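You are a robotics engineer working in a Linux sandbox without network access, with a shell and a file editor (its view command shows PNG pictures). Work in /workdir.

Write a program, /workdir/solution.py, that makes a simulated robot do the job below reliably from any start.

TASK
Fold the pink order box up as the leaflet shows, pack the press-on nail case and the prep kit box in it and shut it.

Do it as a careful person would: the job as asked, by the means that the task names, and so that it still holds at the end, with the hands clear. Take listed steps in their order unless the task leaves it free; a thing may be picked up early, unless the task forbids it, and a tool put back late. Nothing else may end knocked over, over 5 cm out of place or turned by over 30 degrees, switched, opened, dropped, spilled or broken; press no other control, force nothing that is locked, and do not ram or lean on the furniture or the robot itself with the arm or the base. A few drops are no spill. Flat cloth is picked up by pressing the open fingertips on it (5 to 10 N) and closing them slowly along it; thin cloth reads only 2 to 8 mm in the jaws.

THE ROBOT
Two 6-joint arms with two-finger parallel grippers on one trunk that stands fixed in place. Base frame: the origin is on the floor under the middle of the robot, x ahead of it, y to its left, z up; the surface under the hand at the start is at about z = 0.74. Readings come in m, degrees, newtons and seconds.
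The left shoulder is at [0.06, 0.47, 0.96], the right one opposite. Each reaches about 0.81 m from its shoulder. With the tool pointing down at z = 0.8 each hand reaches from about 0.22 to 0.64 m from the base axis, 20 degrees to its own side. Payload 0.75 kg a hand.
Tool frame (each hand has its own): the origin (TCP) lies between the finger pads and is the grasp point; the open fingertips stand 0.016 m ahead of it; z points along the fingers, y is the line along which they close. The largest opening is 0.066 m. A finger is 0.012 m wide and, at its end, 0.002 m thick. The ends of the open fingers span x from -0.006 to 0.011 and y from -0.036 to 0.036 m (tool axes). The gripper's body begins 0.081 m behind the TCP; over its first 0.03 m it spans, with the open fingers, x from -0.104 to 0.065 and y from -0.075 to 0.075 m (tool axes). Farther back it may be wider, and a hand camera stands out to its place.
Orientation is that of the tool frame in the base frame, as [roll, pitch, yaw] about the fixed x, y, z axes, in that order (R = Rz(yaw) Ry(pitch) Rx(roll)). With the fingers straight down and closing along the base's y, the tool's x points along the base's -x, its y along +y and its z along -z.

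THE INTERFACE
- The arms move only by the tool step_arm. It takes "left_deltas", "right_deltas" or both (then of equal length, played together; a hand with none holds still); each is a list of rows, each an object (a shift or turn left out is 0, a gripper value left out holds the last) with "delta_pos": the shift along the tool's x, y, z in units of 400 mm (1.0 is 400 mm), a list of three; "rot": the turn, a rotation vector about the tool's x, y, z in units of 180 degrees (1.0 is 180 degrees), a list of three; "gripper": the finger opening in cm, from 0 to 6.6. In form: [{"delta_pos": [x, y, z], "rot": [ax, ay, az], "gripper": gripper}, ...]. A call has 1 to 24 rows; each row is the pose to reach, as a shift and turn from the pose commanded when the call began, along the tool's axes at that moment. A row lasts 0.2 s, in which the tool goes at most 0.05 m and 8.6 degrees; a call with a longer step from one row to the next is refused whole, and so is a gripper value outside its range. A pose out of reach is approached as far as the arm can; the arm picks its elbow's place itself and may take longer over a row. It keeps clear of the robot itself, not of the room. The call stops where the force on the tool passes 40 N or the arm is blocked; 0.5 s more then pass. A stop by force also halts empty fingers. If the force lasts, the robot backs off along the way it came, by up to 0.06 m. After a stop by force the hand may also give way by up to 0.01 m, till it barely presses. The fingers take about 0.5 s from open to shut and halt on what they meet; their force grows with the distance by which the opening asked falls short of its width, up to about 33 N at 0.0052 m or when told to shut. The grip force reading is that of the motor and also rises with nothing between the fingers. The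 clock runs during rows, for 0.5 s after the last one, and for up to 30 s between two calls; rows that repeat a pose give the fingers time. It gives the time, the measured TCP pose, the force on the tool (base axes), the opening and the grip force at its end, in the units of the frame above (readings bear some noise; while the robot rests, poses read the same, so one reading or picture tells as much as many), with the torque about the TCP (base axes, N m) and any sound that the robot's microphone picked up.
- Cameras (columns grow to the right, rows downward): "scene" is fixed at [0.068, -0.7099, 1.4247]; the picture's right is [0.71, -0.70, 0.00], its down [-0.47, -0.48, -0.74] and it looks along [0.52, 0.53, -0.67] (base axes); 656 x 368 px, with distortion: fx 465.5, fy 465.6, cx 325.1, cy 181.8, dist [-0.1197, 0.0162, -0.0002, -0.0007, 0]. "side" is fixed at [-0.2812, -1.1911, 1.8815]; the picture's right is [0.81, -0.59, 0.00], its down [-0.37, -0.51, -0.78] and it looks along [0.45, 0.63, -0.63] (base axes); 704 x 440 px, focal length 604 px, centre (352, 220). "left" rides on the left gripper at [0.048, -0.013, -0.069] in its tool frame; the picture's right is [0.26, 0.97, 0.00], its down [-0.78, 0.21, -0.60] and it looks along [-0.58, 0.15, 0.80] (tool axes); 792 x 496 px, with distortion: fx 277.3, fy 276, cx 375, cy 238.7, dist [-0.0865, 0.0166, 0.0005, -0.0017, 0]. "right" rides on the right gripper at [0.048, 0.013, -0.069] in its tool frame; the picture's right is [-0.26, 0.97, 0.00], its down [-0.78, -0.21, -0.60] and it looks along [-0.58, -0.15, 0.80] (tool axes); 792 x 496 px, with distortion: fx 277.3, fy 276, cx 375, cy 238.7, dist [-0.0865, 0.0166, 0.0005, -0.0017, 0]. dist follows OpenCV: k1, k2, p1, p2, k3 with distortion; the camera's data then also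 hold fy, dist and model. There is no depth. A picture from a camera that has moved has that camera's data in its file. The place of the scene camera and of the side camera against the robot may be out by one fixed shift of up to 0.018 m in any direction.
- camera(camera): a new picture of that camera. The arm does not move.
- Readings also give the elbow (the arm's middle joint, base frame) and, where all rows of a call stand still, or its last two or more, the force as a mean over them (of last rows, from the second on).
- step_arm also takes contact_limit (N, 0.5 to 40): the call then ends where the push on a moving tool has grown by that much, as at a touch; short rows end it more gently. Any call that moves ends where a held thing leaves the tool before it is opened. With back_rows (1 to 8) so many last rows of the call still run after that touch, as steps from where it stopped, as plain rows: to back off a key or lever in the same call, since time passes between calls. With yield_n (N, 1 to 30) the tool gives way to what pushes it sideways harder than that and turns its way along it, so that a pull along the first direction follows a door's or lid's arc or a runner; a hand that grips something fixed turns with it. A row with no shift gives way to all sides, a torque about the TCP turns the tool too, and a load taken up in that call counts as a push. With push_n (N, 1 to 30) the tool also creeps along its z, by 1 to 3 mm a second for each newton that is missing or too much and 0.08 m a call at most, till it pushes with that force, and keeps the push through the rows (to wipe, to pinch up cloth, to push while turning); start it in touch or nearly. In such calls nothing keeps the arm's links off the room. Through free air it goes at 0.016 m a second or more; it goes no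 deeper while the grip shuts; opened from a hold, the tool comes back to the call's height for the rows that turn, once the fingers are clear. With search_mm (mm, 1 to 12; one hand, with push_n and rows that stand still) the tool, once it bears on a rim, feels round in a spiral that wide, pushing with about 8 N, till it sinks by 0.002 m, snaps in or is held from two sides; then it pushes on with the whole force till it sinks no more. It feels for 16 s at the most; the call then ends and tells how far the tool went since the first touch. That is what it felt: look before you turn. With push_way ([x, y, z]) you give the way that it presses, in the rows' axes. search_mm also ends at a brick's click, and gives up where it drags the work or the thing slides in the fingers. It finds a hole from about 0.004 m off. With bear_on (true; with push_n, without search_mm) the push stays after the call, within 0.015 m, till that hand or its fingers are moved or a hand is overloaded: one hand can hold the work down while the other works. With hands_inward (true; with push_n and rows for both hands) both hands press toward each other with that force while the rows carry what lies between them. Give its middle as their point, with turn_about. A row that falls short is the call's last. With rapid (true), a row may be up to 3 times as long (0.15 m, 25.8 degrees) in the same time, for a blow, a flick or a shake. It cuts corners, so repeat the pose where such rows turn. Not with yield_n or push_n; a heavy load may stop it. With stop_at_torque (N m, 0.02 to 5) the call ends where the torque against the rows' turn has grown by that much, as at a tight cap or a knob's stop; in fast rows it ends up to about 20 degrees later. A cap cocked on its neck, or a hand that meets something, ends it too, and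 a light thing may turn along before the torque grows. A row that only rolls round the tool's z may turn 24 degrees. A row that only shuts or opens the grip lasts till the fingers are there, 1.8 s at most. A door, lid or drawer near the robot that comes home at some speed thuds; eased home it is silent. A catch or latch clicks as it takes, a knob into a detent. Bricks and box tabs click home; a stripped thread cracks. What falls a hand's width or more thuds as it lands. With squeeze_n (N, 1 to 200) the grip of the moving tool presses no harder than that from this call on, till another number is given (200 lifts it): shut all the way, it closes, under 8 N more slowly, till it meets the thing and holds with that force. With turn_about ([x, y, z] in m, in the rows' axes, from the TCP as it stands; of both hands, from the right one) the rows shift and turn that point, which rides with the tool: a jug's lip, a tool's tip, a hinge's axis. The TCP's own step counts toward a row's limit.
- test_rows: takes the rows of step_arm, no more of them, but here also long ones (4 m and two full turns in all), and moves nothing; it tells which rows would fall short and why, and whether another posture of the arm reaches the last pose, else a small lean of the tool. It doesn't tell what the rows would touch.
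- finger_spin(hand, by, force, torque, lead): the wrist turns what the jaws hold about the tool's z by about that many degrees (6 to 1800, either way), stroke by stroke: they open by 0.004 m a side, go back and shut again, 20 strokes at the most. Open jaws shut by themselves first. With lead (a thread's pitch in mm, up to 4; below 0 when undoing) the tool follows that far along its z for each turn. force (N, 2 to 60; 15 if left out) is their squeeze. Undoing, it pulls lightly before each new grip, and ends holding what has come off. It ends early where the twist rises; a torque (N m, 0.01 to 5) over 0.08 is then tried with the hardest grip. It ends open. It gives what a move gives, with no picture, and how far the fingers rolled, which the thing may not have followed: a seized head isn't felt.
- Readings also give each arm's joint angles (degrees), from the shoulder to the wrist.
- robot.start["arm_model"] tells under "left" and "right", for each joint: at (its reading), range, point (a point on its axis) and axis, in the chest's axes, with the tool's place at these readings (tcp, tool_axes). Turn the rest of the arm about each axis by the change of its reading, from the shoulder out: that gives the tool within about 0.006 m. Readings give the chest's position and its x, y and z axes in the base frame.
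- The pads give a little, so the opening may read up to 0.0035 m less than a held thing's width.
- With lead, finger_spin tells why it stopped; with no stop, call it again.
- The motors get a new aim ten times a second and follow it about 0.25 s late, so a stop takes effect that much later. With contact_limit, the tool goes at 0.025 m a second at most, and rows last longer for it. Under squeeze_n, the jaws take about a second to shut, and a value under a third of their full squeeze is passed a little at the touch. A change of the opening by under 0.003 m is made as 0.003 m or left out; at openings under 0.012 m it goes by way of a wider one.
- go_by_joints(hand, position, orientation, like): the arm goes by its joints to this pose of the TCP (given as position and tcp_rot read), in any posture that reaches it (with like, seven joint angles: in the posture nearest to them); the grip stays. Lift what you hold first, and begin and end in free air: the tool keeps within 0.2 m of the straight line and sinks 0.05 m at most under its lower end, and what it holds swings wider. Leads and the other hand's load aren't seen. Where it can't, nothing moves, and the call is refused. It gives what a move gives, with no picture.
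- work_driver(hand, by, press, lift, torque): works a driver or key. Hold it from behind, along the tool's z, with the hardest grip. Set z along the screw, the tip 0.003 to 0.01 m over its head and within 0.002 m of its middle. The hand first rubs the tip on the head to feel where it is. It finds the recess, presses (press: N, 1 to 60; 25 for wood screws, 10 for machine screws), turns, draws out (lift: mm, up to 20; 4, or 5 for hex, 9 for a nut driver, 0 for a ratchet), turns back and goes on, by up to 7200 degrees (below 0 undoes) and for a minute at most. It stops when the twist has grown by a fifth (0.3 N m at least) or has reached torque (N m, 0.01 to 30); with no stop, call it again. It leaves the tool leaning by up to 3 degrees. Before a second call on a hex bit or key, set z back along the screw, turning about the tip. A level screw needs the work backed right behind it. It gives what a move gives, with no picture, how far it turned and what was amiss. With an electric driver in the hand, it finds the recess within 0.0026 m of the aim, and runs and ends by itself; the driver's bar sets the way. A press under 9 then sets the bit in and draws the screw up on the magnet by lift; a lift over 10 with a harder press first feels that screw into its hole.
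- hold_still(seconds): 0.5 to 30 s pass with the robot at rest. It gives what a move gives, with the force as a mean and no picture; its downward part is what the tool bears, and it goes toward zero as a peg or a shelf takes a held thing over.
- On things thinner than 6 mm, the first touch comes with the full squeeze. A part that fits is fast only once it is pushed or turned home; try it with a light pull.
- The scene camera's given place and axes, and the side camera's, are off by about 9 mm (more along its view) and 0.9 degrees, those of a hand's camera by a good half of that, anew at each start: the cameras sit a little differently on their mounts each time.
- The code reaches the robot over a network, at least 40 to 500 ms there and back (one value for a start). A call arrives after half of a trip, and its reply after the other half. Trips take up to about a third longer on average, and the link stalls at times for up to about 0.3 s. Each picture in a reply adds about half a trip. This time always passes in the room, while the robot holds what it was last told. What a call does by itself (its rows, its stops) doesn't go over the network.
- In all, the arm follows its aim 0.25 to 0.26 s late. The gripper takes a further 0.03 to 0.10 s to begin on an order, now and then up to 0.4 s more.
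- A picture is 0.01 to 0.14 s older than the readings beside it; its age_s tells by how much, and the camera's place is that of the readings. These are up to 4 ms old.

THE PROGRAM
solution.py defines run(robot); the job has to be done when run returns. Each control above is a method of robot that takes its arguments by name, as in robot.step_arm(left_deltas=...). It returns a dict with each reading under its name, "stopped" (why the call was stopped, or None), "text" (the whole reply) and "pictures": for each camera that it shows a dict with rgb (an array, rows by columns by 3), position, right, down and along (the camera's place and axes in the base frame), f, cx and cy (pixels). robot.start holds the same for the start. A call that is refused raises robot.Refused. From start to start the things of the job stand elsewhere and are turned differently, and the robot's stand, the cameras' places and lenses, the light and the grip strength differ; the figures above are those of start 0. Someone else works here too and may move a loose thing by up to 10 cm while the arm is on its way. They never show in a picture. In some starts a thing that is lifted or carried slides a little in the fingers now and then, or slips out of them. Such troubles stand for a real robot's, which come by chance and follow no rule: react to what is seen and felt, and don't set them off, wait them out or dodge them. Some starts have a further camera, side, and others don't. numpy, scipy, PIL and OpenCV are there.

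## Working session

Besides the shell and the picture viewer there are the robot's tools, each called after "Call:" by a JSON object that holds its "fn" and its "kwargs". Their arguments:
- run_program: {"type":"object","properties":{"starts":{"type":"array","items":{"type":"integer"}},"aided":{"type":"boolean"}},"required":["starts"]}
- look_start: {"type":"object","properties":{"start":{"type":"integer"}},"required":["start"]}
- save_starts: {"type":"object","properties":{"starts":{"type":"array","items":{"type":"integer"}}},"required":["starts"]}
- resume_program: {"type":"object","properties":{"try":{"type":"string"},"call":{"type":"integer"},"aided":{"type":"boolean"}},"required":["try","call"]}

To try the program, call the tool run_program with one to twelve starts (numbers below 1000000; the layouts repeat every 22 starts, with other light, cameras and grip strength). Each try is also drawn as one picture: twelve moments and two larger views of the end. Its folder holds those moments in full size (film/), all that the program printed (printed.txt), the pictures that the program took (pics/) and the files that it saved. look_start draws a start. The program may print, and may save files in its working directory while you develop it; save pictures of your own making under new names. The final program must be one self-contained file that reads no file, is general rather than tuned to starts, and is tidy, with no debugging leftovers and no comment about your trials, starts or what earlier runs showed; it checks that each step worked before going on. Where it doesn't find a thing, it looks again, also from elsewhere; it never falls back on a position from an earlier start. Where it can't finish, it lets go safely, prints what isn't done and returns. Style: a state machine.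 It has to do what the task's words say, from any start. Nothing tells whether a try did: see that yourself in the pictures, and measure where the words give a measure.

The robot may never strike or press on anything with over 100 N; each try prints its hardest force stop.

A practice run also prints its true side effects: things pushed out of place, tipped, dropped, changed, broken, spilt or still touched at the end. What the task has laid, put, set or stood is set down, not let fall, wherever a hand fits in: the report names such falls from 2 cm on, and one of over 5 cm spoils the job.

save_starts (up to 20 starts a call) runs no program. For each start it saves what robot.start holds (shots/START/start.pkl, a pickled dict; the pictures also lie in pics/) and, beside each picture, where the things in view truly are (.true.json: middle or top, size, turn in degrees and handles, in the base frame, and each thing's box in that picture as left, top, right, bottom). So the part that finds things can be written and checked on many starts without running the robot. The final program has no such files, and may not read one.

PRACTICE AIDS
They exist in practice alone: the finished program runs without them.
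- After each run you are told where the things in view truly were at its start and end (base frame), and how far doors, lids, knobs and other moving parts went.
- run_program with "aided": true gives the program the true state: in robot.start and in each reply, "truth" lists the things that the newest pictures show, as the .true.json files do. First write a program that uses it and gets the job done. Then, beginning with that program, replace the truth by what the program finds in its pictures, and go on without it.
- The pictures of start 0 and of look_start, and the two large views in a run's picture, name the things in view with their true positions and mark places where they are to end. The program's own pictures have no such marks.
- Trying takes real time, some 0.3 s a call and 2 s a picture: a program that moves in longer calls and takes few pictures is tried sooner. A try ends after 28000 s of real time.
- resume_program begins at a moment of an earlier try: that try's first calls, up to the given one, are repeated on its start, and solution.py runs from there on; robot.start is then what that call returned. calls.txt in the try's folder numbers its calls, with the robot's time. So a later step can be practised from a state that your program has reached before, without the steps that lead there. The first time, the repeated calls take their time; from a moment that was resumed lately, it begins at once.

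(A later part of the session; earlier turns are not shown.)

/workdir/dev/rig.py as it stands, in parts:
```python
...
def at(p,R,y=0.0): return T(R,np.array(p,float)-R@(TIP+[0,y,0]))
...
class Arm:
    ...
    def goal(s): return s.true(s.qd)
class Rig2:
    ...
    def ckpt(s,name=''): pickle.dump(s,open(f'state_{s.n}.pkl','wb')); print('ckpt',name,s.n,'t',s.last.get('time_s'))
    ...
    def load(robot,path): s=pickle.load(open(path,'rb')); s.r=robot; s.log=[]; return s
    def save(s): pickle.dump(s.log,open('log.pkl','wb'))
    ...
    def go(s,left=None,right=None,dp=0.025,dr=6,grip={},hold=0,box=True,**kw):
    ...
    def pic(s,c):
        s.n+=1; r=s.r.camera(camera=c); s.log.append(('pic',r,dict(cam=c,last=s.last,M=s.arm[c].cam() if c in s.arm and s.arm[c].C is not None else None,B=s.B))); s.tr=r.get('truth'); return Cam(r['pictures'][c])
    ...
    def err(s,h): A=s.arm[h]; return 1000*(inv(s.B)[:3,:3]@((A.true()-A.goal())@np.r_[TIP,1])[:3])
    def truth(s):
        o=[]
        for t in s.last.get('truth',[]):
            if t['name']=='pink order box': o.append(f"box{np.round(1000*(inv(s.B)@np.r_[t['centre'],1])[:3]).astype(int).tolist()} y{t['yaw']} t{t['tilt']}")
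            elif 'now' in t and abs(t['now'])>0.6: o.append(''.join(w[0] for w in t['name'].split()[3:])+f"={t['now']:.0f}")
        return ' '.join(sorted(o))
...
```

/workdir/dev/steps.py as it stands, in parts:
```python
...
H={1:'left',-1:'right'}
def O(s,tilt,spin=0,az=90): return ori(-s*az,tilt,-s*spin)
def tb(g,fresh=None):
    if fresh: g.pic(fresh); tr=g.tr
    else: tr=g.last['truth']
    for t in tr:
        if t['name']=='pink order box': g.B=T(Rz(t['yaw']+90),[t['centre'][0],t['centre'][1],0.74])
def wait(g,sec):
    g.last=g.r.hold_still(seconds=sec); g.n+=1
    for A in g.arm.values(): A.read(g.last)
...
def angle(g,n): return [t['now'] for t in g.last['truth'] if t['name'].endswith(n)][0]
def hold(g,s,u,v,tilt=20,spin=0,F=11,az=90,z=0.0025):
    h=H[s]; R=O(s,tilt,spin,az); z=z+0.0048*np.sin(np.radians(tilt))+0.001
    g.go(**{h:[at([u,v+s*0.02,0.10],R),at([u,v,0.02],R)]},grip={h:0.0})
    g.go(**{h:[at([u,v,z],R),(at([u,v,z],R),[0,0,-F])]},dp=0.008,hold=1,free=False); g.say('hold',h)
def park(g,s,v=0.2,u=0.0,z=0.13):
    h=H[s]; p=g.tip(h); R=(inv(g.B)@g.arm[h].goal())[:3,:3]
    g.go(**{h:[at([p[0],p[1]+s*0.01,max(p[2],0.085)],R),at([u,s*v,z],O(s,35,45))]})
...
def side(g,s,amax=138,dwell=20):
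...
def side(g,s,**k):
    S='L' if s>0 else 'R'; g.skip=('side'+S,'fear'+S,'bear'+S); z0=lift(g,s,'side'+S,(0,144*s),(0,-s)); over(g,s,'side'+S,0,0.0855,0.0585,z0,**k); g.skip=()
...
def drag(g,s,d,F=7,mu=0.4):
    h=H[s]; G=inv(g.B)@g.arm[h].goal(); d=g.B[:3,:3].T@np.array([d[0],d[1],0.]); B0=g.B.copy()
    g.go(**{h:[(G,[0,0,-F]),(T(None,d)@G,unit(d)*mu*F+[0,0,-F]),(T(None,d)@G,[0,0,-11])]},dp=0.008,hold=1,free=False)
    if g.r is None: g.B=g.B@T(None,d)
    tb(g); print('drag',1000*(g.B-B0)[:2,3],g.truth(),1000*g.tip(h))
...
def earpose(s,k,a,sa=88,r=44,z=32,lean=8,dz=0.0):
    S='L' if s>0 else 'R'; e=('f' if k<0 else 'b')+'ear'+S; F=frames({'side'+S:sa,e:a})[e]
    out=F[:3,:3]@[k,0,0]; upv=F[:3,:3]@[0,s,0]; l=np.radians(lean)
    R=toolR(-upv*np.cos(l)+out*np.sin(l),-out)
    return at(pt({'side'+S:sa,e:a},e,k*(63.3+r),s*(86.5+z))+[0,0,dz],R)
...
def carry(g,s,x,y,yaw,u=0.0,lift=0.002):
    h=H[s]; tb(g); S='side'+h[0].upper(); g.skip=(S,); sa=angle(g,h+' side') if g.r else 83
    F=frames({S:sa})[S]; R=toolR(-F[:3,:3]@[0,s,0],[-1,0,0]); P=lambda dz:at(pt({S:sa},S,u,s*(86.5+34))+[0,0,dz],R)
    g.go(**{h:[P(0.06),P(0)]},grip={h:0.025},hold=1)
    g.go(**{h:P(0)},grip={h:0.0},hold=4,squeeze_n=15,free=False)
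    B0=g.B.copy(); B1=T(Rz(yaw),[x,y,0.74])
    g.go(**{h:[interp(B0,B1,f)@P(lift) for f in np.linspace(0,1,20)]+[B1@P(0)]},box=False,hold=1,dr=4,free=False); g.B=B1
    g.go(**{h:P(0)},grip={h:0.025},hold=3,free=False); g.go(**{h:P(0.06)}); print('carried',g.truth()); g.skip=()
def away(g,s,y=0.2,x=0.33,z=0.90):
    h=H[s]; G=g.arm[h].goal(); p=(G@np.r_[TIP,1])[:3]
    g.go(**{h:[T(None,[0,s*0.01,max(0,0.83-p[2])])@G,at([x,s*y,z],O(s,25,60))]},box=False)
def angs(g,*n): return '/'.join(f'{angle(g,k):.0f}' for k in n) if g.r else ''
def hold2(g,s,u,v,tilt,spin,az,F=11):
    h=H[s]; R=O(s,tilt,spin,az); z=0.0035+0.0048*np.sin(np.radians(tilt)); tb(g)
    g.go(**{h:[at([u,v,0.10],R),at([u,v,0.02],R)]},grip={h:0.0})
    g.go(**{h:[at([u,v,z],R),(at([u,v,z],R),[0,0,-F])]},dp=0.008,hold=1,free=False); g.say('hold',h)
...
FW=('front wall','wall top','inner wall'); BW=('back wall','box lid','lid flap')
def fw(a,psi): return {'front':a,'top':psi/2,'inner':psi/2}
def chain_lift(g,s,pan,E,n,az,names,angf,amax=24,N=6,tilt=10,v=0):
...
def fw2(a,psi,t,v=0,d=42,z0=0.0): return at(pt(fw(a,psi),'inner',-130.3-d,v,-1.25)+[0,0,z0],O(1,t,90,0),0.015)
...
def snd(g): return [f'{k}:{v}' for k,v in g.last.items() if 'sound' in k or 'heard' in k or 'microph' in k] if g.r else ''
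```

Call:
{"fn": "resume_program", "kwargs": {"try": "runs/030_start16", "call": 150, "aided": true}}

```text
start 16: the program ran to its end; ended at 464 s after 14 calls; force stops 0; side effects: none; picture: runs/031_start16/film.png
truly, at the start (base frame, m): pink order box middle [0.321, -0.055, 0.741], turned -88.0 degrees; press-on nail case middle [0.287, 0.24, 0.754], turned -87.0 degrees; pink order box inside top [0.323, -0.055, 0.743], turned -88.0 degrees; prep kit box middle [0.361, 0.24, 0.754], turned -95.0 degrees; pink order box back wall middle [0.416, -0.052, 0.741], turned to -0.0 degrees (shut 90.0, open 0.0); pink order box right side middle [0.325, -0.17, 0.741], turned to -0.0 degrees (shut 90.0, open 0.0); pink order box right back ear middle [0.417, -0.167, 0.741], turned to 0.0 degrees (shut 90.0, open 0.0); pink order box front wall middle [0.226, -0.058, 0.741], turned to -0.0 degrees (shut 90.0, open 0.0); pink order box right front ear middle [0.232, -0.173, 0.741], turned to -0.0 degrees (shut 90.0, open 0.0); pink order box left side middle [0.317, 0.06, 0.741], turned to -0.0 degrees (shut 90.0, open 0.0); pink order box wall top middle [0.194, -0.059, 0.741], turned to -0.0 degrees (shut 90.0, open 0.0); pink order box left back ear middle [0.41, 0.063, 0.741], turned to 0.0 degrees (shut 90.0, open 0.0); pink order box lid middle [0.506, -0.049, 0.741], turned to -0.0 degrees (shut 90.0, open 0.0); pink order box inner wall middle [0.162, -0.06, 0.741], turned to -0.0 degrees (shut 90.0, open 0.0); pink order box left front ear middle [0.225, 0.057, 0.741], turned to -0.0 degrees (shut 90.0, open 0.0); pink order box right lid wing middle [0.512, -0.152, 0.741], turned to 0.0 degrees (shut 90.0, open 0.0)
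truly, at the end (base frame, m): pink order box middle [0.346, -0.116, 0.742], turned 180.0 degrees; press-on nail case middle [0.287, 0.24, 0.754], turned -87.0 degrees; pink order box inside top [0.346, -0.117, 0.743], turned 180.0 degrees; prep kit box middle [0.361, 0.24, 0.754], turned -95.0 degrees; pink order box wall top middle [0.346, -0.007, 0.785], turned to 34.5 degrees (shut 90.0, open 0.0); pink order box front wall middle [0.346, -0.028, 0.761], turned to 44.1 degrees (shut 90.0, open 0.0); pink order box inner wall middle [0.346, -0.013, 0.815], turned to 23.9 degrees (shut 90.0, open 0.0); pink order box left front ear middle [0.408, -0.051, 0.774], turned to 86.1 degrees (shut 90.0, open 0.0); pink order box right front ear middle [0.282, -0.044, 0.775], turned to 74.8 degrees (shut 90.0, open 0.0); pink order box left back ear middle [0.407, -0.182, 0.774], turned to 83.6 degrees (shut 90.0, open 0.0); pink order box right back ear middle [0.281, -0.187, 0.775], turned to 73.8 degrees (shut 90.0, open 0.0); pink order box back wall middle [0.346, -0.211, 0.742], turned to -0.0 degrees (shut 90.0, open 0.0); pink order box left side middle [0.437, -0.116, 0.77], turned to 81.9 degrees (shut 90.0, open 0.0); pink order box right side middle [0.253, -0.115, 0.77], turned to 77.9 degrees (shut 90.0, open 0.0); pink order box lid middle [0.345, -0.301, 0.742], turned to 0.0 degrees (shut 90.0, open 0.0); pink order box left lid wing middle [0.448, -0.304, 0.742], turned to 0.4 degrees (shut 90.0, open 0.0)
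truly, parts that move: pink order box back wall turns from 90 (shut) to 0 (open) degrees: -0 at the start, -0.1 to -0 on the way, -0 at the end; pink order box right side turns from 90 (shut) to 0 (open) degrees: -0 at the start, -0 to 83.5 on the way, 77.9 at the end; pink order box right back ear turns from 90 (shut) to 0 (open) degrees: 0 at the start, 0 to 74.1 on the way, 73.8 at the end; pink order box front wall turns from 90 (shut) to 0 (open) degrees: -0 at the start, -0 to 93.3 on the way, 44.1 at the end; pink order box right front ear turns from 90 (shut) to 0 (open) degrees: -0 at the start, -0 to 106.8 on the way, 74.8 at the end; pink order box left side turns from 90 (shut) to 0 (open) degrees: -0 at the start, -0 to 83 on the way, 81.9 at the end; pink order box wall top turns from 90 (shut) to 0 (open) degrees: -0 at the start, -0.7 to 64.8 on the way, 34.5 at the end; pink order box left back ear turns from 90 (shut) to 0 (open) degrees: 0 at the start, 0 to 83.7 on the way, 83.6 at the end
box[0, 0, 1] y-180.0 t0 fw=20 iw=20 lbe=84 lfe=86 ls=82 rbe=74 rfe=74 rs=82 wt=14
[-2.6 -0.5 -2. ] box[0, 0, 1] y-180.0 t0 fw=41 iw=25 lbe=84 lfe=86 ls=82 rbe=74 rfe=75 rs=80 wt=21
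[ 0.5  1.3 13.8] box[0, 0, 1] y-180.0 t0 fw=57 iw=47 lbe=84 lfe=86 ls=82 rbe=74 rfe=88 rs=77 wt=57
[ 4.7  1.4 22.8] box[0, 0, 1] y-180.0 t0 fw=62 iw=40 lbe=84 lfe=86 ls=82 rbe=74 rfe=97 rs=78 wt=63
holder off box[0, 0, 1] y-180.0 t0 fw=64 iw=38 lbe=84 lfe=88 ls=82 rbe=74 rfe=100 rs=78 wt=65
ckpt A 156 t 449.7
[-2.5 -0.5 -2.5] 0.0485 box[43, 2, 2] y-180.0 t0 fw=39 iw=29 lbe=84 lfe=86 ls=82 rbe=74 rfe=74 rs=79 wt=34 []
[-1.4 -1.4 -3.1] 0.0426 box[45, 2, 2] y-180.0 t0 fw=40 iw=29 lbe=84 lfe=86 ls=82 rbe=74 rfe=74 rs=79 wt=34 []
[-0.9  0.4 -0.1] 0.0345 box[48, 2, 2] y-180.0 t0 fw=40 iw=29 lbe=84 lfe=86 ls=82 rbe=74 rfe=74 rs=79 wt=34 []
[ 0.   0.1 -1.6] 0.0244 box[48, 2, 2] y-180.0 t0 fw=32 iw=29 lbe=84 lfe=86 ls=82 rbe=74 rfe=74 rs=79 wt=34 []
[ 7.2  1.3 10.5] 0.0131 box[45, 2, 2] y180.0 t0 fw=44 iw=24 lbe=84 lfe=86 ls=82 rbe=74 rfe=75 rs=78 wt=41 []
box[45, 2, 2] y180.0 t0 fw=44 iw=24 lbe=84 lfe=86 ls=82 rbe=74 rfe=75 rs=78 wt=41 []
ckpt squeezed 163 t 462.0
box[45, 2, 2] y180.0 t0 fw=44 iw=24 lbe=84 lfe=86 ls=82 rbe=74 rfe=75 rs=78 wt=34 []
```

```bash
cd /workdir; cat > solution.py <<'E'
import sys; sys.path.insert(0,'/workdir/dev')
from steps import *
def run(robot):
    g=Rig2.load(robot,'/workdir/runs/030_start16/state_150.pkl')
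    try:
        tb(g); g.skip=('front','top','inner')
        L=lambda u,z,t,w:at([u/1000,0,z/1000],O(1,t,90,0),w/2000)
        g.go(left=[L(-150,80,45,30),L(-175,60,50,30),L(-175,27,55,66)]); print(g.truth())
        G=g.arm['right'].goal(); g.go(right=[G,T(None,[0,0,0.03])@G,T(None,[0,-0.02,0.10])@G],box=False); hold2(g,-1,0.105,0,20,150,180,F=14); g.ckpt('ready')
        g.go(left=L(-175,27,55,66),grip={'left':0.066},hold=2)
        for P in([(-110,30,55,66)],[(-85,36,55,66)],[(-69.5,38,55,66)],[(-69.5,38,40,60)],[(-69.5,38,25,53)],[(-69.5,38,12,47)],[(-69.5,34,0,40)],[(-69.5,24,0,27)],[(-69,22,0,17)],[(-68,20,0,9)]):
            w=P[-1][3]/1000
            g.go(left=[L(*p) for p in P],grip={'left':w if w>0.012 else 0},dp=0.008,hold=2,free=False,squeeze_n=200); print(g.err('left'),g.arm['left'].w,g.truth(),snd(g))
        g.pic('side'); wait(g,2); print(g.truth(),snd(g)); g.ckpt('squeezed')
        G=inv(g.B)@g.arm['left'].goal(); g.go(left=G,grip={'left':0.03},hold=3); print(g.truth(),snd(g))
    finally: g.save()
E
python3 dev/dry.py 2>&1 | sed -E 's/[lr]f[+-]:(front|lid|back)=[012]//g' | grep = 
```

```text
(no output)
```

Call:
{"fn": "resume_program", "kwargs": {"try": "runs/030_start16", "call": 150, "aided": true}}

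```text
start 16: the program ran to its end; ended at 471 s after 18 calls; force stops 0; side effects: order box inner is still touched; order box back is still touched; picture: runs/032_start16/film.png
truly, at the start (base frame, m): pink order box middle [0.321, -0.055, 0.741], turned -88.0 degrees; press-on nail case middle [0.287, 0.24, 0.754], turned -87.0 degrees; pink order box inside top [0.323, -0.055, 0.743], turned -88.0 degrees; prep kit box middle [0.361, 0.24, 0.754], turned -95.0 degrees; pink order box back wall middle [0.416, -0.052, 0.741], turned to -0.0 degrees (shut 90.0, open 0.0); pink order box right side middle [0.325, -0.17, 0.741], turned to -0.0 degrees (shut 90.0, open 0.0); pink order box right back ear middle [0.417, -0.167, 0.741], turned to 0.0 degrees (shut 90.0, open 0.0); pink order box front wall middle [0.226, -0.058, 0.741], turned to -0.0 degrees (shut 90.0, open 0.0); pink order box right front ear middle [0.232, -0.173, 0.741], turned to -0.0 degrees (shut 90.0, open 0.0); pink order box left side middle [0.317, 0.06, 0.741], turned to -0.0 degrees (shut 90.0, open 0.0); pink order box wall top middle [0.194, -0.059, 0.741], turned to -0.0 degrees (shut 90.0, open 0.0); pink order box left back ear middle [0.41, 0.063, 0.741], turned to 0.0 degrees (shut 90.0, open 0.0); pink order box lid middle [0.506, -0.049, 0.741], turned to -0.0 degrees (shut 90.0, open 0.0); pink order box inner wall middle [0.162, -0.06, 0.741], turned to -0.0 degrees (shut 90.0, open 0.0); pink order box left front ear middle [0.225, 0.057, 0.741], turned to -0.0 degrees (shut 90.0, open 0.0); pink order box right lid wing middle [0.512, -0.152, 0.741], turned to 0.0 degrees (shut 90.0, open 0.0)
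truly, at the end (base frame, m): pink order box middle [0.345, -0.071, 0.741], turned 180.0 degrees; press-on nail case middle [0.287, 0.24, 0.754], turned -87.0 degrees; pink order box inside top [0.345, -0.072, 0.743], turned 180.0 degrees; prep kit box middle [0.361, 0.24, 0.754], turned -95.0 degrees; pink order box wall top middle [0.345, -0.005, 0.801], turned to 40.5 degrees (shut 90.0, open 0.0); pink order box inner wall middle [0.345, -0.024, 0.781], turned to 105.0 degrees (shut 90.0, open 0.0); pink order box back wall middle [0.345, -0.166, 0.741], turned to -0.0 degrees (shut 90.0, open 0.0); pink order box front wall middle [0.345, -0.003, 0.77], turned to 88.9 degrees (shut 90.0, open 0.0); pink order box right front ear middle [0.286, -0.007, 0.772], turned to 89.5 degrees (shut 90.0, open 0.0); pink order box left back ear middle [0.405, -0.137, 0.772], turned to 83.7 degrees (shut 90.0, open 0.0); pink order box lid middle [0.345, -0.256, 0.742], turned to 0.1 degrees (shut 90.0, open 0.0); pink order box right back ear middle [0.285, -0.142, 0.772], turned to 74.1 degrees (shut 90.0, open 0.0); pink order box left side middle [0.434, -0.071, 0.77], turned to 85.5 degrees (shut 90.0, open 0.0); pink order box right side middle [0.257, -0.07, 0.77], turned to 85.5 degrees (shut 90.0, open 0.0); pink order box left lid wing middle [0.448, -0.259, 0.742], turned to 0.4 degrees (shut 90.0, open 0.0); pink order box right lid wing middle [0.242, -0.259, 0.742], turned to 0.1 degrees (shut 90.0, open 0.0)
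truly, parts that move: pink order box back wall turns from 90 (shut) to 0 (open) degrees: -0 at the start, -0 to 0.4 on the way, -0 at the end; pink order box right side turns from 90 (shut) to 0 (open) degrees: -0 at the start, -0 to 85.5 on the way, 85.5 at the end; pink order box right back ear turns from 90 (shut) to 0 (open) degrees: 0 at the start, 0 to 74.1 on the way, 74.1 at the end; pink order box front wall turns from 90 (shut) to 0 (open) degrees: -0 at the start, -0 to 92.3 on the way, 88.9 at the end; pink order box right front ear turns from 90 (shut) to 0 (open) degrees: -0 at the start, -0 to 100.9 on the way, 89.5 at the end; pink order box left side turns from 90 (shut) to 0 (open) degrees: -0 at the start, -0 to 85.5 on the way, 85.5 at the end; pink order box wall top turns from 90 (shut) to 0 (open) degrees: -0 at the start, -0 to 40.5 on the way, 40.5 at the end; pink order box left back ear turns from 90 (shut) to 0 (open) degrees: 0 at the start, 0 to 83.7 on the way, 83.7 at the end
box[0, 0, 1] y-180.0 t0 fw=39 iw=25 lbe=84 lfe=86 ls=82 rbe=74 rfe=76 rs=81 wt=20
hold tip [104.9   1.2   6. ] err [-0.1  1.2  0.8] F [ 4.2  0.9 17.2] box[0, 0, 1] y-180.0 t0 fw=39 iw=25 lbe=84 lfe=86 ls=82 rbe=74 rfe=76 wt=20
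ckpt ready 154 t 446.0
[-0.4  0.4 -1.3] 0.066 box[0, 0, 1] y-180.0 t0 fw=70 iw=30 lbe=84 lfe=86 ls=82 rbe=74 rfe=84 wt=27 []
[-1.   0.9 -1.4] 0.066 box[0, 0, 2] y-180.0 t0 fw=82 iw=30 lbe=84 lfe=88 ls=82 rbe=74 rfe=87 wt=27 []
[-1.1  0.1 -2.3] 0.066 box[0, 0, 2] y-180.0 t0 fw=87 iw=33 lbe=84 lfe=89 ls=82 rbe=74 rfe=91 rs=76 wt=28 []
[-0.7  1.3  0.3] 0.06 box[0, 0, 1] y-180.0 t0 fw=92 iw=42 lbe=84 lfe=104 ls=82 rbe=74 rfe=101 rs=78 wt=31 []
[0.4 2.5 6.5] 0.0529 box[0, 0, 1] y-180.0 t0 fw=92 iw=59 lbe=84 lfe=105 ls=81 rbe=74 rfe=101 rs=79 wt=28 []
[ 2.5  3.2 14.9] 0.0465 box[0, 0, 1] y-180.0 t0 fw=92 iw=65 lbe=84 lfe=103 ls=81 rbe=74 rfe=101 rs=80 wt=28 []
[ 5.   3.5 23.5] 0.0428 box[0, 0, 1] y-180.0 t0 fw=92 iw=84 lbe=84 lfe=99 ls=82 rbe=74 rfe=98 rs=81 wt=18 []
[ 7.9  4.1 31.9] 0.0363 box[0, 0, 1] y-180.0 t0 fw=91 iw=93 lbe=84 lfe=97 ls=82 rbe=74 rfe=95 rs=81 wt=14 []
[ 7.3  4.6 32.3] 0.0269 box[0, 0, 1] y-180.0 t0 fw=91 iw=105 lbe=84 lfe=94 ls=83 rbe=74 rfe=92 rs=82 wt=13 []
[ 7.8  5.7 30.9] 0.0219 box[1, 0, 1] y180.0 t0 fw=91 iw=106 lbe=84 lfe=92 ls=84 rbe=74 rfe=92 rs=84 wt=24 []
box[1, 0, 1] y180.0 t0 fw=90 iw=109 lbe=84 lfe=91 ls=85 rbe=74 rfe=91 rs=85 wt=31 []
ckpt squeezed 167 t 469.2
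box[1, 0, 1] y180.0 t0 fw=89 iw=105 lbe=84 lfe=90 ls=86 rbe=74 rfe=90 rs=86 wt=40 []
```

```bash
cd /workdir; ls runs/032_start16/pics runs/032_start16/film; python3 - <<'E'
import cv2,glob,numpy as np
a=cv2.imread(sorted(glob.glob('runs/032_start16/pics/*side.png'))[-1]); f=cv2.imread('runs/032_start16/film.png')
a=cv2.resize(a[200:380,280:500],None,fx=3,fy=3,interpolation=cv2.INTER_CUBIC)
b=f[600:1000]
o=np.zeros((940,1280,3),np.uint8); o[:540,:660]=a; o[540:]=b
I=cv2.imread(sorted(glob.glob('runs/032_start16/film/*.png'))[-1]); o[:540,660:]=cv2.resize(I[120:300,200:407],(620,540),interpolation=cv2.INTER_CUBIC)
cv2.imwrite('v.png',o)
E
```

```text
runs/032_start16/film:
00_435s.png
01_435s.png
02_435s.png
03_458s.png
04_458s.png
05_458s.png
06_458s.png
07_458s.png
08_458s.png
09_471s.png
10_471s.png
11_471s.png

runs/032_start16/pics:
214_side.json
214_side.png
```

View /workdir/v.png

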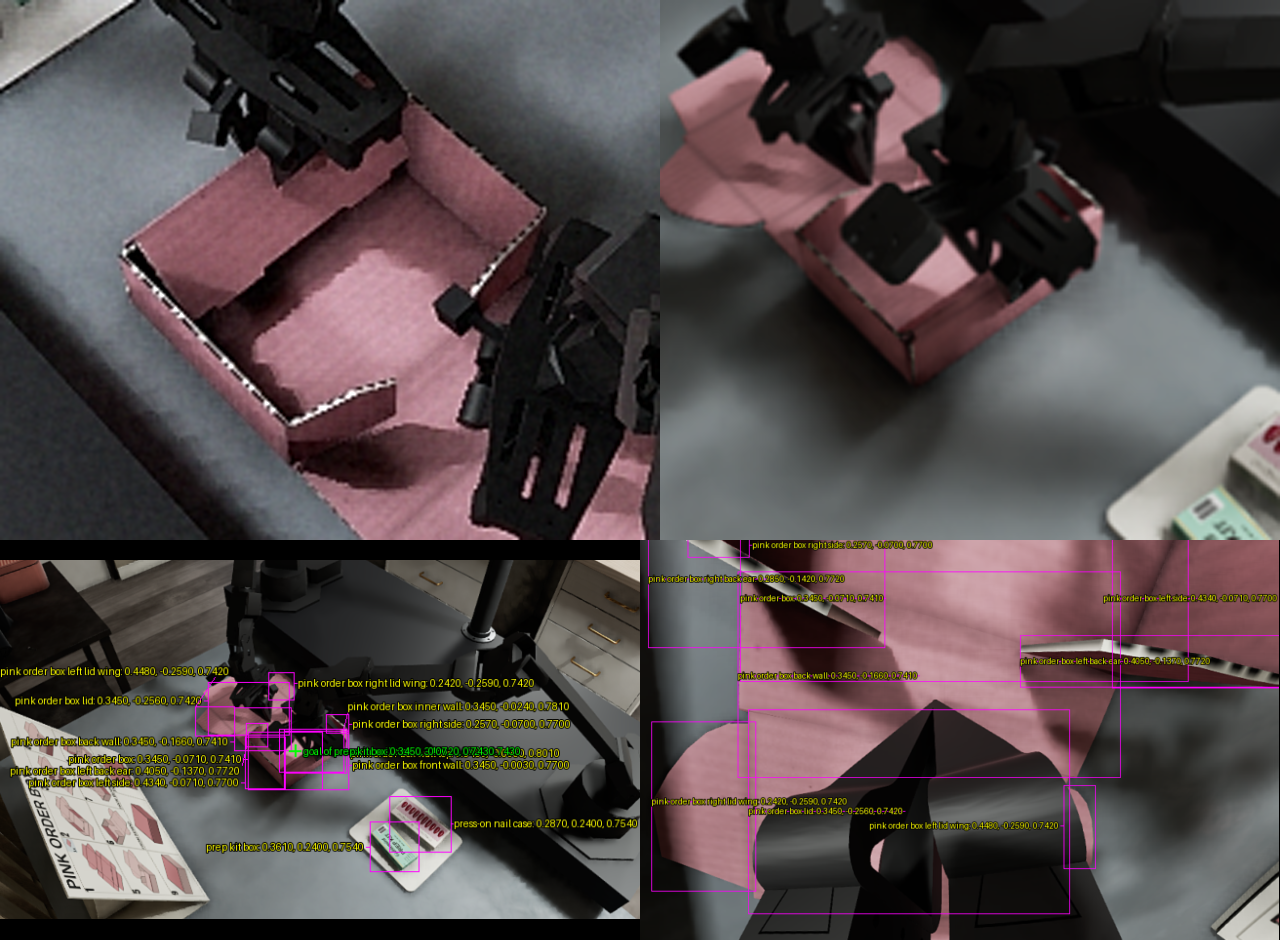

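```bash
cd /workdir; cat > solution.py <<'E'
import sys; sys.path.insert(0,'/workdir/dev')
from steps import *
def run(robot):
    g=Rig2.load(robot,'/workdir/runs/025_start16/state_62.pkl')
    try:
        tb(g); s=1; h='left'; g.skip=('sideL','fearL','bearL')
        def arc(a,r,t): a=np.radians(a); return at([0,s*(0.0855+r*np.cos(a)),0.0018+r*np.sin(a)],O(s,t,90),0.015)
        g.go(left=arc(60,0.046,40))
        for amax,dw in((150,3),(150,15),(160,3),(160,15),(168,5)):
            g.go(left=[arc(a,0.046,40) for a in np.linspace(70,amax,8)],hold=1,free=False); a=angs(g,'left side','left front ear'); e=g.err(h); wait(g,dw)
            g.go(left=[arc(a,0.046,40) for a in np.linspace(amax,60,8)],hold=1,free=False); print(amax,dw,a,e,g.truth())
        wait(g,30); print(g.truth())
    finally: g.save()
E
python3 dev/dry.py 2>&1 | sed -E 's/[lr]f[+-]:(front|lid|back)=[012]//g' | grep = 
```

```text
(no output)
```

Call:
{"fn": "resume_program", "kwargs": {"try": "runs/025_start16", "call": 62, "aided": true}}

```text
start 16: the program ran to its end; ended at 275 s after 17 calls; force stops 1, the hardest at 40 N; side effects: order box is still touched; picture: runs/033_start16/film.png
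truly, at the start (base frame, m): pink order box middle [0.321, -0.055, 0.741], turned -88.0 degrees; press-on nail case middle [0.287, 0.24, 0.754], turned -87.0 degrees; pink order box inside top [0.323, -0.055, 0.743], turned -88.0 degrees; prep kit box middle [0.361, 0.24, 0.754], turned -95.0 degrees; pink order box back wall middle [0.416, -0.052, 0.741], turned to -0.0 degrees (shut 90.0, open 0.0); pink order box right side middle [0.325, -0.17, 0.741], turned to -0.0 degrees (shut 90.0, open 0.0); pink order box right back ear middle [0.417, -0.167, 0.741], turned to 0.0 degrees (shut 90.0, open 0.0); pink order box front wall middle [0.226, -0.058, 0.741], turned to -0.0 degrees (shut 90.0, open 0.0); pink order box right front ear middle [0.232, -0.173, 0.741], turned to -0.0 degrees (shut 90.0, open 0.0); pink order box left side middle [0.317, 0.06, 0.741], turned to -0.0 degrees (shut 90.0, open 0.0); pink order box wall top middle [0.194, -0.059, 0.741], turned to -0.0 degrees (shut 90.0, open 0.0); pink order box left back ear middle [0.41, 0.063, 0.741], turned to 0.0 degrees (shut 90.0, open 0.0); pink order box lid middle [0.506, -0.049, 0.741], turned to -0.0 degrees (shut 90.0, open 0.0); pink order box inner wall middle [0.162, -0.06, 0.741], turned to -0.0 degrees (shut 90.0, open 0.0); pink order box left front ear middle [0.225, 0.057, 0.741], turned to -0.0 degrees (shut 90.0, open 0.0); pink order box right lid wing middle [0.512, -0.152, 0.741], turned to 0.0 degrees (shut 90.0, open 0.0)
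truly, at the end (base frame, m): pink order box middle [0.321, -0.058, 0.741], turned -89.0 degrees; press-on nail case middle [0.287, 0.24, 0.754], turned -87.0 degrees; pink order box inside top [0.323, -0.058, 0.743], turned -89.0 degrees; prep kit box middle [0.361, 0.24, 0.754], turned -95.0 degrees; pink order box left side middle [0.319, 0.025, 0.77], turned to 95.3 degrees (shut 90.0, open 0.0); pink order box right side middle [0.322, -0.148, 0.77], turned to 83.0 degrees (shut 90.0, open 0.0); pink order box left front ear middle [0.235, 0.044, 0.772], turned to -43.5 degrees (shut 90.0, open 0.0); pink order box left back ear middle [0.404, 0.047, 0.772], turned to -43.4 degrees (shut 90.0, open 0.0); pink order box back wall middle [0.416, -0.057, 0.742], turned to 0.0 degrees (shut 90.0, open 0.0); pink order box front wall middle [0.226, -0.06, 0.742], turned to 0.3 degrees (shut 90.0, open 0.0); pink order box right back ear middle [0.415, -0.147, 0.77], turned to -0.4 degrees (shut 90.0, open 0.0); pink order box right front ear middle [0.23, -0.15, 0.77], turned to -0.4 degrees (shut 90.0, open 0.0); pink order box wall top middle [0.194, -0.061, 0.742], turned to 0.0 degrees (shut 90.0, open 0.0); pink order box inner wall middle [0.162, -0.061, 0.742], turned to -0.0 degrees (shut 90.0, open 0.0); pink order box lid middle [0.506, -0.055, 0.742], turned to -0.1 degrees (shut 90.0, open 0.0); order board middle [0.325, 0.24, 0.743], turned -90.0 degrees
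truly, parts that move: pink order box back wall turns from 90 (shut) to 0 (open) degrees: -0 at the start, -0 to 0.1 on the way, 0 at the end; pink order box right side turns from 90 (shut) to 0 (open) degrees: -0 at the start, -0 to 83.2 on the way, 83 at the end; pink order box right back ear turns from 90 (shut) to 0 (open) degrees: 0 at the start, -0.4 to 0 on the way, -0.4 at the end; pink order box front wall turns from 90 (shut) to 0 (open) degrees: -0 at the start, -0 to 0.3 on the way, 0.3 at the end; pink order box right front ear turns from 90 (shut) to 0 (open) degrees: -0 at the start, -0.4 to -0 on the way, -0.4 at the end; pink order box left side turns from 90 (shut) to 0 (open) degrees: -0 at the start, -0 to 160.6 on the way, 95.3 at the end; pink order box wall top turns from 90 (shut) to 0 (open) degrees: -0 at the start, -0 to -0 on the way, 0 at the end; pink order box left back ear turns from 90 (shut) to 0 (open) degrees: 0 at the start, -78.3 to 0 on the way, -43.4 at the end
150 3 147/-27 [1.1 3.1 3.3] box[1, -2, 1] y-89.0 t0 lbe=-24 lfe=-24 ls=87 rs=83
150 15 150/-39 [-0.   2.2  1.6] box[1, -2, 1] y-89.0 t0 lbe=-26 lfe=-26 ls=91 rs=83
160 3 159/-68 [1.  2.  2.7] box[1, -3, 1] y-89.0 t0 lbe=-40 lfe=-40 ls=95 rs=83
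160 15 159/-71 [1.6 1.7 3.1] box[1, -4, 1] y-89.0 t0 lbe=-40 lfe=-40 ls=95 rs=83
STOP stopped in row 9 (left hand): the force on the tool passed its limit at 40 N (the readings are from after the stop); the commanded pose is now the measured one
168 5 161/-78 [0. 0. 0.] box[3, -6, 1] y-89.0 t0 lbe=-43 lfe=-44 ls=95 rs=83
box[3, -5, 1] y-89.0 t0 lbe=-43 lfe=-44 ls=95 rs=83
```

```bash
cd /workdir; cat >> dev/steps.py <<'E'
def refold(g,s,amax=151,dw=20):
    h=H[s]; S=h[0].upper(); tb(g); g.skip=('side'+S,'fear'+S,'bear'+S)
    def arc(a,r,t): a=np.radians(a); return at([0,s*(0.0855+r*np.cos(a)),0.0018+r*np.sin(a)],O(s,t,90),s*0.015)
    g.go(**{h:[arc(50,0.1,40),arc(50,0.046,40)]},grip={h:0.03})
    g.go(**{h:[arc(a,0.046,40) for a in np.linspace(70,amax,8)]},hold=1,free=False); a=angs(g,h+' side',h+' front ear'); wait(g,dw)
    g.go(**{h:[arc(a,0.046,40) for a in np.linspace(amax,55,8)]+[arc(50,0.1,40)]},hold=1,free=False); print('refold',a,g.truth()); g.skip=(); g.ang.update({'side'+S:91,'fear'+S:-25,'bear'+S:-25})
def ear(g,s,k,amax=147,dwell=5,sa=89,lean=8,F=12):
    h=H[s]; S='L' if s>0 else 'R'; e=('f' if k<0 else 'b')+'ear'+S; g.skip=(e,); tb(g); sa0,a0=(angle(g,h+' side'),angle(g,h+(' front' if k<0 else ' back')+' ear')) if g.r else (90,-25)
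    P=lambda a,dz=0,sa=sa:earpose(s,k,a,sa,lean=lean,dz=dz)
    g.go(**{h:[P(a0,0.06,sa0),P(a0,0,sa0)]},grip={h:0.025},hold=1)
    g.go(**{h:P(a0,0,sa0)},grip={h:0.0},hold=4,squeeze_n=F,free=False)
    g.go(**{h:[P(a) for a in np.linspace(a0,amax,16)[1:]]},hold=1,free=False)
    wait(g,dwell)
    g.go(**{h:[P(a) for a in np.linspace(amax,85,6)]},free=False)
    g.go(**{h:P(85)},grip={h:0.025},hold=3,free=False)
    g.go(**{h:P(85,0.06)},free=False); print('ear',g.truth()); g.ang[e]=85; g.skip=()
def front1(g):
    hold2(g,-1,0.033,0,15,135,180,F=14); g.skip=('front','top','inner')
    z0=chain_lift(g,1,'inner',(-186,0),(1,0),0,FW,lambda a:fw(a,min(1.6*a,20)),amax=26)
    L=lambda u,z,t:at([u,0,z],O(1,t,90,0),0.015)
    g.go(left=[L(-0.2,0.03,25),L(-0.197,z0+0.001,32)],hold=1)
    g.go(left=[L(-0.186,z0+0.001,32),L(-0.179,z0+0.002,32),fw2(8,5,32),fw2(15,8,32),fw2(30,12,32)],dp=0.006,hold=1,free=False)
    for P in([(45,14,35),(60,16,38),(75,19,42),(90,22,45)],[(90,35,45),(90,50,45),(90,65,45)],[(90,80,45),(90,92,45),(90,100,45)]):
        g.go(left=[fw2(*p) for p in P],dp=0.012,hold=1,free=False); print(g.err('left'),g.truth())
    wait(g,3)
    g.go(left=[fw2(*p) for p in((90,80,45),(80,60,45),(60,50,45),(45,45,45),(35,35,45))],free=False)
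    L=lambda u,z,t,w:at([u/1000,0,z/1000],O(1,t,90,0),w/2000)
    g.go(left=[L(-150,80,45,30),L(-175,60,50,30),L(-175,27,55,66)]); print('rest',g.truth())
    G=g.arm['right'].goal(); g.go(right=[G,T(None,[0,0,0.03])@G,T(None,[0,-0.02,0.10])@G],box=False); hold2(g,-1,0.105,0,20,150,180,F=14)
def front2(g):
    L=lambda u,z,t,w:at([u/1000,0,z/1000],O(1,t,90,0),w/2000); g.skip=('front','top','inner')
    g.go(left=L(-175,27,55,66),grip={'left':0.066},hold=2)
    for P in([(-110,30,55,66),(-85,36,55,66),(-69.5,38,55,66)],[(-69.5,38,40,60)],[(-69.5,38,25,53)],[(-69.5,38,12,47)],[(-69.5,34,0,40)],[(-69.5,24,0,27)],[(-69,22,0,17)],[(-68,20,0,9)]):
        w=P[-1][3]/1000
        g.go(left=[L(*p) for p in P],grip={'left':w if w>0.012 else 0},dp=0.008,hold=2,free=False,squeeze_n=200); print(g.err('left'),g.arm['left'].w,angs(g,*FW,'left front ear','right front ear','left side','right side'),snd(g))
    wait(g,2); print(g.truth(),snd(g)); g.ckpt('squeezed')
    G=inv(g.B)@g.arm['left'].goal(); g.go(left=G,grip={'left':0.03},hold=3); print(g.truth(),snd(g))
E
cat > solution.py <<'E'
import sys; sys.path.insert(0,'/workdir/dev')
from steps import *
def run(robot):
    g=Rig2.load(robot,'/workdir/runs/025_start16/state_62.pkl')
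    try:
        refold(g,1); park(g,1); drag(g,-1,(0.07,0.04)); park(g,-1); hold(g,1,0,0.012,17,150); refold(g,-1); g.ckpt('sides')
        park(g,1,0.1); hold(g,1,0.13,0.012,22,150,az=70); ear(g,-1,-1); park(g,-1)
        park(g,1,0.1); tb(g); hold(g,1,-0.105,0.005,17,100); ear(g,-1,1); park(g,-1); park(g,1)
        tb(g); hold(g,-1,-0.105,-0.005,17,100); ear(g,1,1); park(g,1); park(g,-1,0.1)
        tb(g); hold(g,-1,0.13,-0.012,22,150,az=70); ear(g,1,-1); park(g,1); park(g,-1); g.ckpt('ears')
        carry(g,-1,0.345,-0.07,-90); away(g,-1); g.pic('side'); g.ckpt('turned')
        front1(g); g.ckpt('ready'); front2(g)
    finally: g.save()
E
python3 dev/dry.py 2>&1 | sed -E 's/[lr]f[+-]:(front|lid|back)=[012]//g' | grep = | awk '!s[$2$3$4]++'
```

```text
run7/hold19 lf+:back=4  lf-:back=5  lrail:sideL=4
run7/ear171 IK:right=-1 lf+:back=4  lf-:back=5  lrail:sideL=4
run8/ear172   ldummy:rdummy=2 rf+:sideR=2
run8/ear174   rf+:sideR=2 ldummy:rdummy=2
run9/ear172   ldummy:rdummy=2 lf-:sideL=2
run9/ear174 lf-:sideL=2   ldummy:rdummy=2
run10/hold19 rf+:back=5  rf-:back=4  rrail:sideR=4
run10/ear174 lf+:sideL=2 rf+:back=5  rf-:back=4  rrail:sideR=4
run11/carry124 rf+:fearR=1 rrail:slab=1
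run11/carry125 rrail:slab=1
```

```bash
cd /workdir; cat > solution.py <<'E'
import sys; sys.path.insert(0,'/workdir/dev')
from steps import *
def run(robot):
    g=Rig2.load(robot,'/workdir/runs/025_start16/state_62.pkl')
    try:
        refold(g,1); park(g,1); drag(g,-1,(0.075,0.04)); park(g,-1); hold(g,1,0,0.012,17,150); refold(g,-1); park(g,-1); g.ckpt('sides')
        park(g,1,0.1); tb(g); hold(g,1,-0.095,0.012,18,150); ear(g,-1,1); park(g,-1); park(g,1)
        tb(g); hold(g,-1,-0.095,-0.012,18,150); ear(g,1,1); park(g,1); park(g,-1,0.1)
        tb(g); hold(g,-1,0.13,-0.012,20,150,az=70); ear(g,1,-1); park(g,1); park(g,-1)
        tb(g); hold(g,1,0.13,0.012,20,150,az=70); ear(g,-1,-1); park(g,-1); park(g,1); g.ckpt('ears')
        carry(g,-1,0.345,-0.07,-90); away(g,-1); g.pic('side'); g.ckpt('turned')
        front1(g); g.ckpt('ready'); front2(g)
    finally: g.save()
E
python3 dev/dry.py 2>&1 | sed -E 's/[lr]f[+-]:(front|lid|back)=[0-5]//g' | grep = | awk '!s[$2$3$4]++'
```

```text
run7/ear172   rf+:sideR=2
run8/ear172   lf-:sideL=2
run9/ear172     lf+:sideL=2
run10/ear172     rf-:sideR=2
run11/carry124 rf+:fearR=1 rrail:slab=1
run11/carry125 rrail:slab=1
```

Call:
{"fn": "resume_program", "kwargs": {"try": "runs/025_start16", "call": 62, "aided": true}}

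```text
start 16: the program ran to its end; ended at 545 s after 109 calls; force stops 0; side effects: order box inner is still touched; order box back is still touched; picture: runs/034_start16/film.png
truly, at the start (base frame, m): pink order box middle [0.321, -0.055, 0.741], turned -88.0 degrees; press-on nail case middle [0.287, 0.24, 0.754], turned -87.0 degrees; pink order box inside top [0.323, -0.055, 0.743], turned -88.0 degrees; prep kit box middle [0.361, 0.24, 0.754], turned -95.0 degrees; pink order box back wall middle [0.416, -0.052, 0.741], turned to -0.0 degrees (shut 90.0, open 0.0); pink order box right side middle [0.325, -0.17, 0.741], turned to -0.0 degrees (shut 90.0, open 0.0); pink order box right back ear middle [0.417, -0.167, 0.741], turned to 0.0 degrees (shut 90.0, open 0.0); pink order box front wall middle [0.226, -0.058, 0.741], turned to -0.0 degrees (shut 90.0, open 0.0); pink order box right front ear middle [0.232, -0.173, 0.741], turned to -0.0 degrees (shut 90.0, open 0.0); pink order box left side middle [0.317, 0.06, 0.741], turned to -0.0 degrees (shut 90.0, open 0.0); pink order box wall top middle [0.194, -0.059, 0.741], turned to -0.0 degrees (shut 90.0, open 0.0); pink order box left back ear middle [0.41, 0.063, 0.741], turned to 0.0 degrees (shut 90.0, open 0.0); pink order box lid middle [0.506, -0.049, 0.741], turned to -0.0 degrees (shut 90.0, open 0.0); pink order box inner wall middle [0.162, -0.06, 0.741], turned to -0.0 degrees (shut 90.0, open 0.0); pink order box left front ear middle [0.225, 0.057, 0.741], turned to -0.0 degrees (shut 90.0, open 0.0); pink order box right lid wing middle [0.512, -0.152, 0.741], turned to 0.0 degrees (shut 90.0, open 0.0)
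truly, at the end (base frame, m): pink order box middle [0.344, -0.071, 0.741], turned -180.0 degrees; press-on nail case middle [0.287, 0.24, 0.754], turned -87.0 degrees; pink order box inside top [0.344, -0.072, 0.743], turned -180.0 degrees; prep kit box middle [0.361, 0.24, 0.754], turned -95.0 degrees; pink order box front wall middle [0.344, -0.004, 0.77], turned to 88.8 degrees (shut 90.0, open 0.0); pink order box inner wall middle [0.344, -0.022, 0.772], turned to 60.1 degrees (shut 90.0, open 0.0); pink order box wall top middle [0.344, -0.007, 0.798], turned to 95.7 degrees (shut 90.0, open 0.0); pink order box back wall middle [0.344, -0.166, 0.741], turned to -0.0 degrees (shut 90.0, open 0.0); pink order box left front ear middle [0.401, -0.007, 0.77], turned to 89.6 degrees (shut 90.0, open 0.0); pink order box right front ear middle [0.287, -0.007, 0.77], turned to 89.6 degrees (shut 90.0, open 0.0); pink order box left back ear middle [0.401, -0.137, 0.77], turned to 83.9 degrees (shut 90.0, open 0.0); pink order box right back ear middle [0.287, -0.137, 0.77], turned to 84.0 degrees (shut 90.0, open 0.0); pink order box lid middle [0.344, -0.256, 0.741], turned to 0.0 degrees (shut 90.0, open 0.0); pink order box left side middle [0.43, -0.071, 0.77], turned to 90.4 degrees (shut 90.0, open 0.0); pink order box right side middle [0.258, -0.071, 0.77], turned to 90.4 degrees (shut 90.0, open 0.0); pink order box left lid wing middle [0.447, -0.259, 0.742], turned to 0.1 degrees (shut 90.0, open 0.0)
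truly, parts that move: pink order box back wall turns from 90 (shut) to 0 (open) degrees: -0 at the start, -3.4 to 1.6 on the way, -0 at the end; pink order box right side turns from 90 (shut) to 0 (open) degrees: -0 at the start, -0 to 148.3 on the way, 90.4 at the end; pink order box right back ear turns from 90 (shut) to 0 (open) degrees: 0 at the start, -34 to 148.1 on the way, 84 at the end; pink order box front wall turns from 90 (shut) to 0 (open) degrees: -0 at the start, -0 to 90.9 on the way, 88.8 at the end; pink order box right front ear turns from 90 (shut) to 0 (open) degrees: -0 at the start, -34.1 to 146.4 on the way, 89.6 at the end; pink order box left side turns from 90 (shut) to 0 (open) degrees: -0 at the start, -0 to 153.8 on the way, 90.4 at the end; pink order box wall top turns from 90 (shut) to 0 (open) degrees: -0 at the start, -0.6 to 97.8 on the way, 95.7 at the end; pink order box left back ear turns from 90 (shut) to 0 (open) degrees: 0 at the start, -55.2 to 145.7 on the way, 83.9 at the end
0 ls=91 rs=83
refold 146/-22 box[1, 4, 1] y-89.0 t0 lbe=-30 lfe=-30 ls=91 rbe=-17 rfe=-17 rs=88
ckpt sides 76 t 250.9
hold tip [-93.9  12.8   6.1] err [1.1 0.8 1.1] F [ 3.3 -4.6 14.1] box[0, 0, 2] y-90.0 t0 lbe=-30 lfe=-30 ls=91 rbe=-17 rfe=-17 rs=88
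ear box[-1, -1, 2] y-90.0 t0 lbe=-30 lfe=-30 ls=91 rbe=84 rfe=-17 rs=89
hold tip [-94.2 -11.2   6.3] err [0.8 0.8 1.3] F [ 5.2 10.1 12.3] box[-1, 0, 2] y-90.0 t0 lbe=-30 lfe=-30 ls=91 rbe=84 rfe=-17 rs=89
ear box[0, 0, 2] y-91.0 t0 lbe=84 lfe=-30 ls=89 rbe=84 rfe=-17 rs=89
hold tip [129.3 -10.5   5.6] err [-0.7  1.5  0.5] F [12.6  9.8 14.5] box[0, 0, 2] y-90.0 t0 lbe=84 lfe=-30 ls=89 rbe=84 rs=89
ear box[0, 0, 2] y-90.0 t0 bw=-1 fw=1 l=1 lbe=84 lfe=84 ls=87 rbe=84 rs=89
hold tip [129.2  11.3   4.8] err [-0.8 -0.7 -0.3] F [ 14.8 -15.5  13.6] box[-1, 0, 2] y-91.0 t0 bw=-1 lbe=84 lfe=84 ls=87 rbe=84 rfe=-17 rs=89
ear box[0, 0, 2] y-91.0 t0 bw=-1 fw=1 l=1 lbe=84 lfe=84 rbe=84 rfe=84 rs=85
ckpt ears 131 t 444.4
carried box[0, -2, 2] y-180.0 t0 lbe=84 lfe=84 ls=87 rbe=84 rfe=84 rs=84
ckpt turned 139 t 469.1
hold tip [33.9 -0.5  5.4] err [ 0.9 -0.5  0.6] F [ 3.7  3.9 15.8] box[0, 0, 1] y-180.0 t0 lbe=84 lfe=84 ls=87 rbe=84 rfe=84 rs=84
-7.7 z1.5 1.0 z1.6| 8/6/6 15/11/10 19/12/11 24/12/11 rest 5/-1/-0 box[0, 0, 1] y-180.0
[-3.3  1.8 -1.9] box[0, 0, 1] y-180.0 t0 fw=90 iw=9 lbe=84 lfe=90 ls=86 rbe=84 rfe=91 rs=84 wt=11
[-2.4  2.3  0.5] box[0, 0, 1] y-180.0 t0 fw=91 iw=13 lbe=84 lfe=98 ls=86 rbe=84 rfe=95 rs=84 wt=49
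[-0.5  2.9  5.9] box[0, 0, 1] y-180.0 t0 fw=91 iw=27 lbe=84 lfe=99 ls=85 rbe=84 rfe=98 rs=85 wt=66
rest box[0, 0, 1] y-180.0 t0 fw=40 iw=11 lbe=84 lfe=87 ls=86 rbe=84 rfe=86 rs=86 wt=31
hold tip [103.    0.2   6.1] err [-2.   0.2  0.9] F [ 4.5  3.2 19.4] box[0, 0, 1] y-180.0 t0 fw=40 iw=11 lbe=84 lfe=87 ls=86 rbe=84 rfe=86 wt=31
ckpt ready 160 t 521.8
[-2.1  0.7 -4. ] 0.066 89/44/14/90/90/86/86 []
[-1.8  1.  -3.4] 0.06 91/57/19/93/94/86/86 []
[-0.7  1.5  0.1] 0.0529 91/69/25/94/95/87/87 []
[-0.2  1.8  2. ] 0.0471 91/77/32/95/95/88/88 []
[0.5 1.9 1.5] 0.0403 90/97/31/93/93/90/90 []
STOP stopped in row 4 (left hand): the held thing left the tool; the commanded pose is now the measured one
[0. 0. 0.] 0.0269 90/98/52/92/92/90/90 []
[2.9 2.9 6.4] 0.02 89/97/63/90/90/90/90 []
[5.4 2.5 8.6] 0.0191 89/96/65/90/90/90/90 []
box[1, 1, 1] y-180.0 t0 fw=89 iw=66 lbe=84 lfe=90 ls=90 rbe=84 rfe=90 rs=90 wt=95 []
ckpt squeezed 170 t 542.5
box[1, 1, 1] y-180.0 t0 fw=89 iw=60 lbe=84 lfe=90 ls=90 rbe=84 rfe=90 rs=90 wt=96 []
```

```bash
cd /workdir; cat >> dev/steps.py <<'E'
def front2(g):
    L=lambda u,z,t,w:at([u/1000,0,z/1000],O(1,t,90,0),w/2000); g.skip=('front','top','inner')
    g.go(left=L(-175,27,55,66),grip={'left':0.066},hold=2)
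    for P in([(-110,30,55,66),(-85,36,55,66),(-70,38,55,66)],[(-70,38,40,60)],[(-70,38,25,53)],[(-70,38,12,47),(-70,34,0,47)],[(-70,20,0,40),(-70,6,0,40)],[(-69.5,6,0,28)],[(-69,6,0,20)],[(-68,6,0,9)]):
        w=P[-1][3]/1000
        g.go(left=[L(*p) for p in P],grip={'left':w if w>0.012 else 0},dp=0.008,hold=2,free=False,squeeze_n=200); print(g.err('left'),g.arm['left'].w,g.last['left_grasp_force'],g.arm['right'].F[2],angs(g,*FW,'left front ear','right front ear','left side','right side'),snd(g))
    wait(g,2); print(g.truth(),snd(g)); g.ckpt('squeezed')
    G=inv(g.B)@g.arm['left'].goal(); g.go(left=G,grip={'left':0.03},hold=3); print(g.truth(),snd(g))
E
cat > solution.py <<'E'
import sys; sys.path.insert(0,'/workdir/dev')
from steps import *
def run(robot):
    g=Rig2.load(robot,'/workdir/runs/034_start16/state_160.pkl')
    try:
        front2(g)
    finally: g.save()
E
python3 dev/dry.py 2>&1 | sed -E 's/[lr]f[+-]:(front|lid|back)=[0-5]//g' | grep = | awk '!s[$2$3$4]++'
```

```text
(no output)
```

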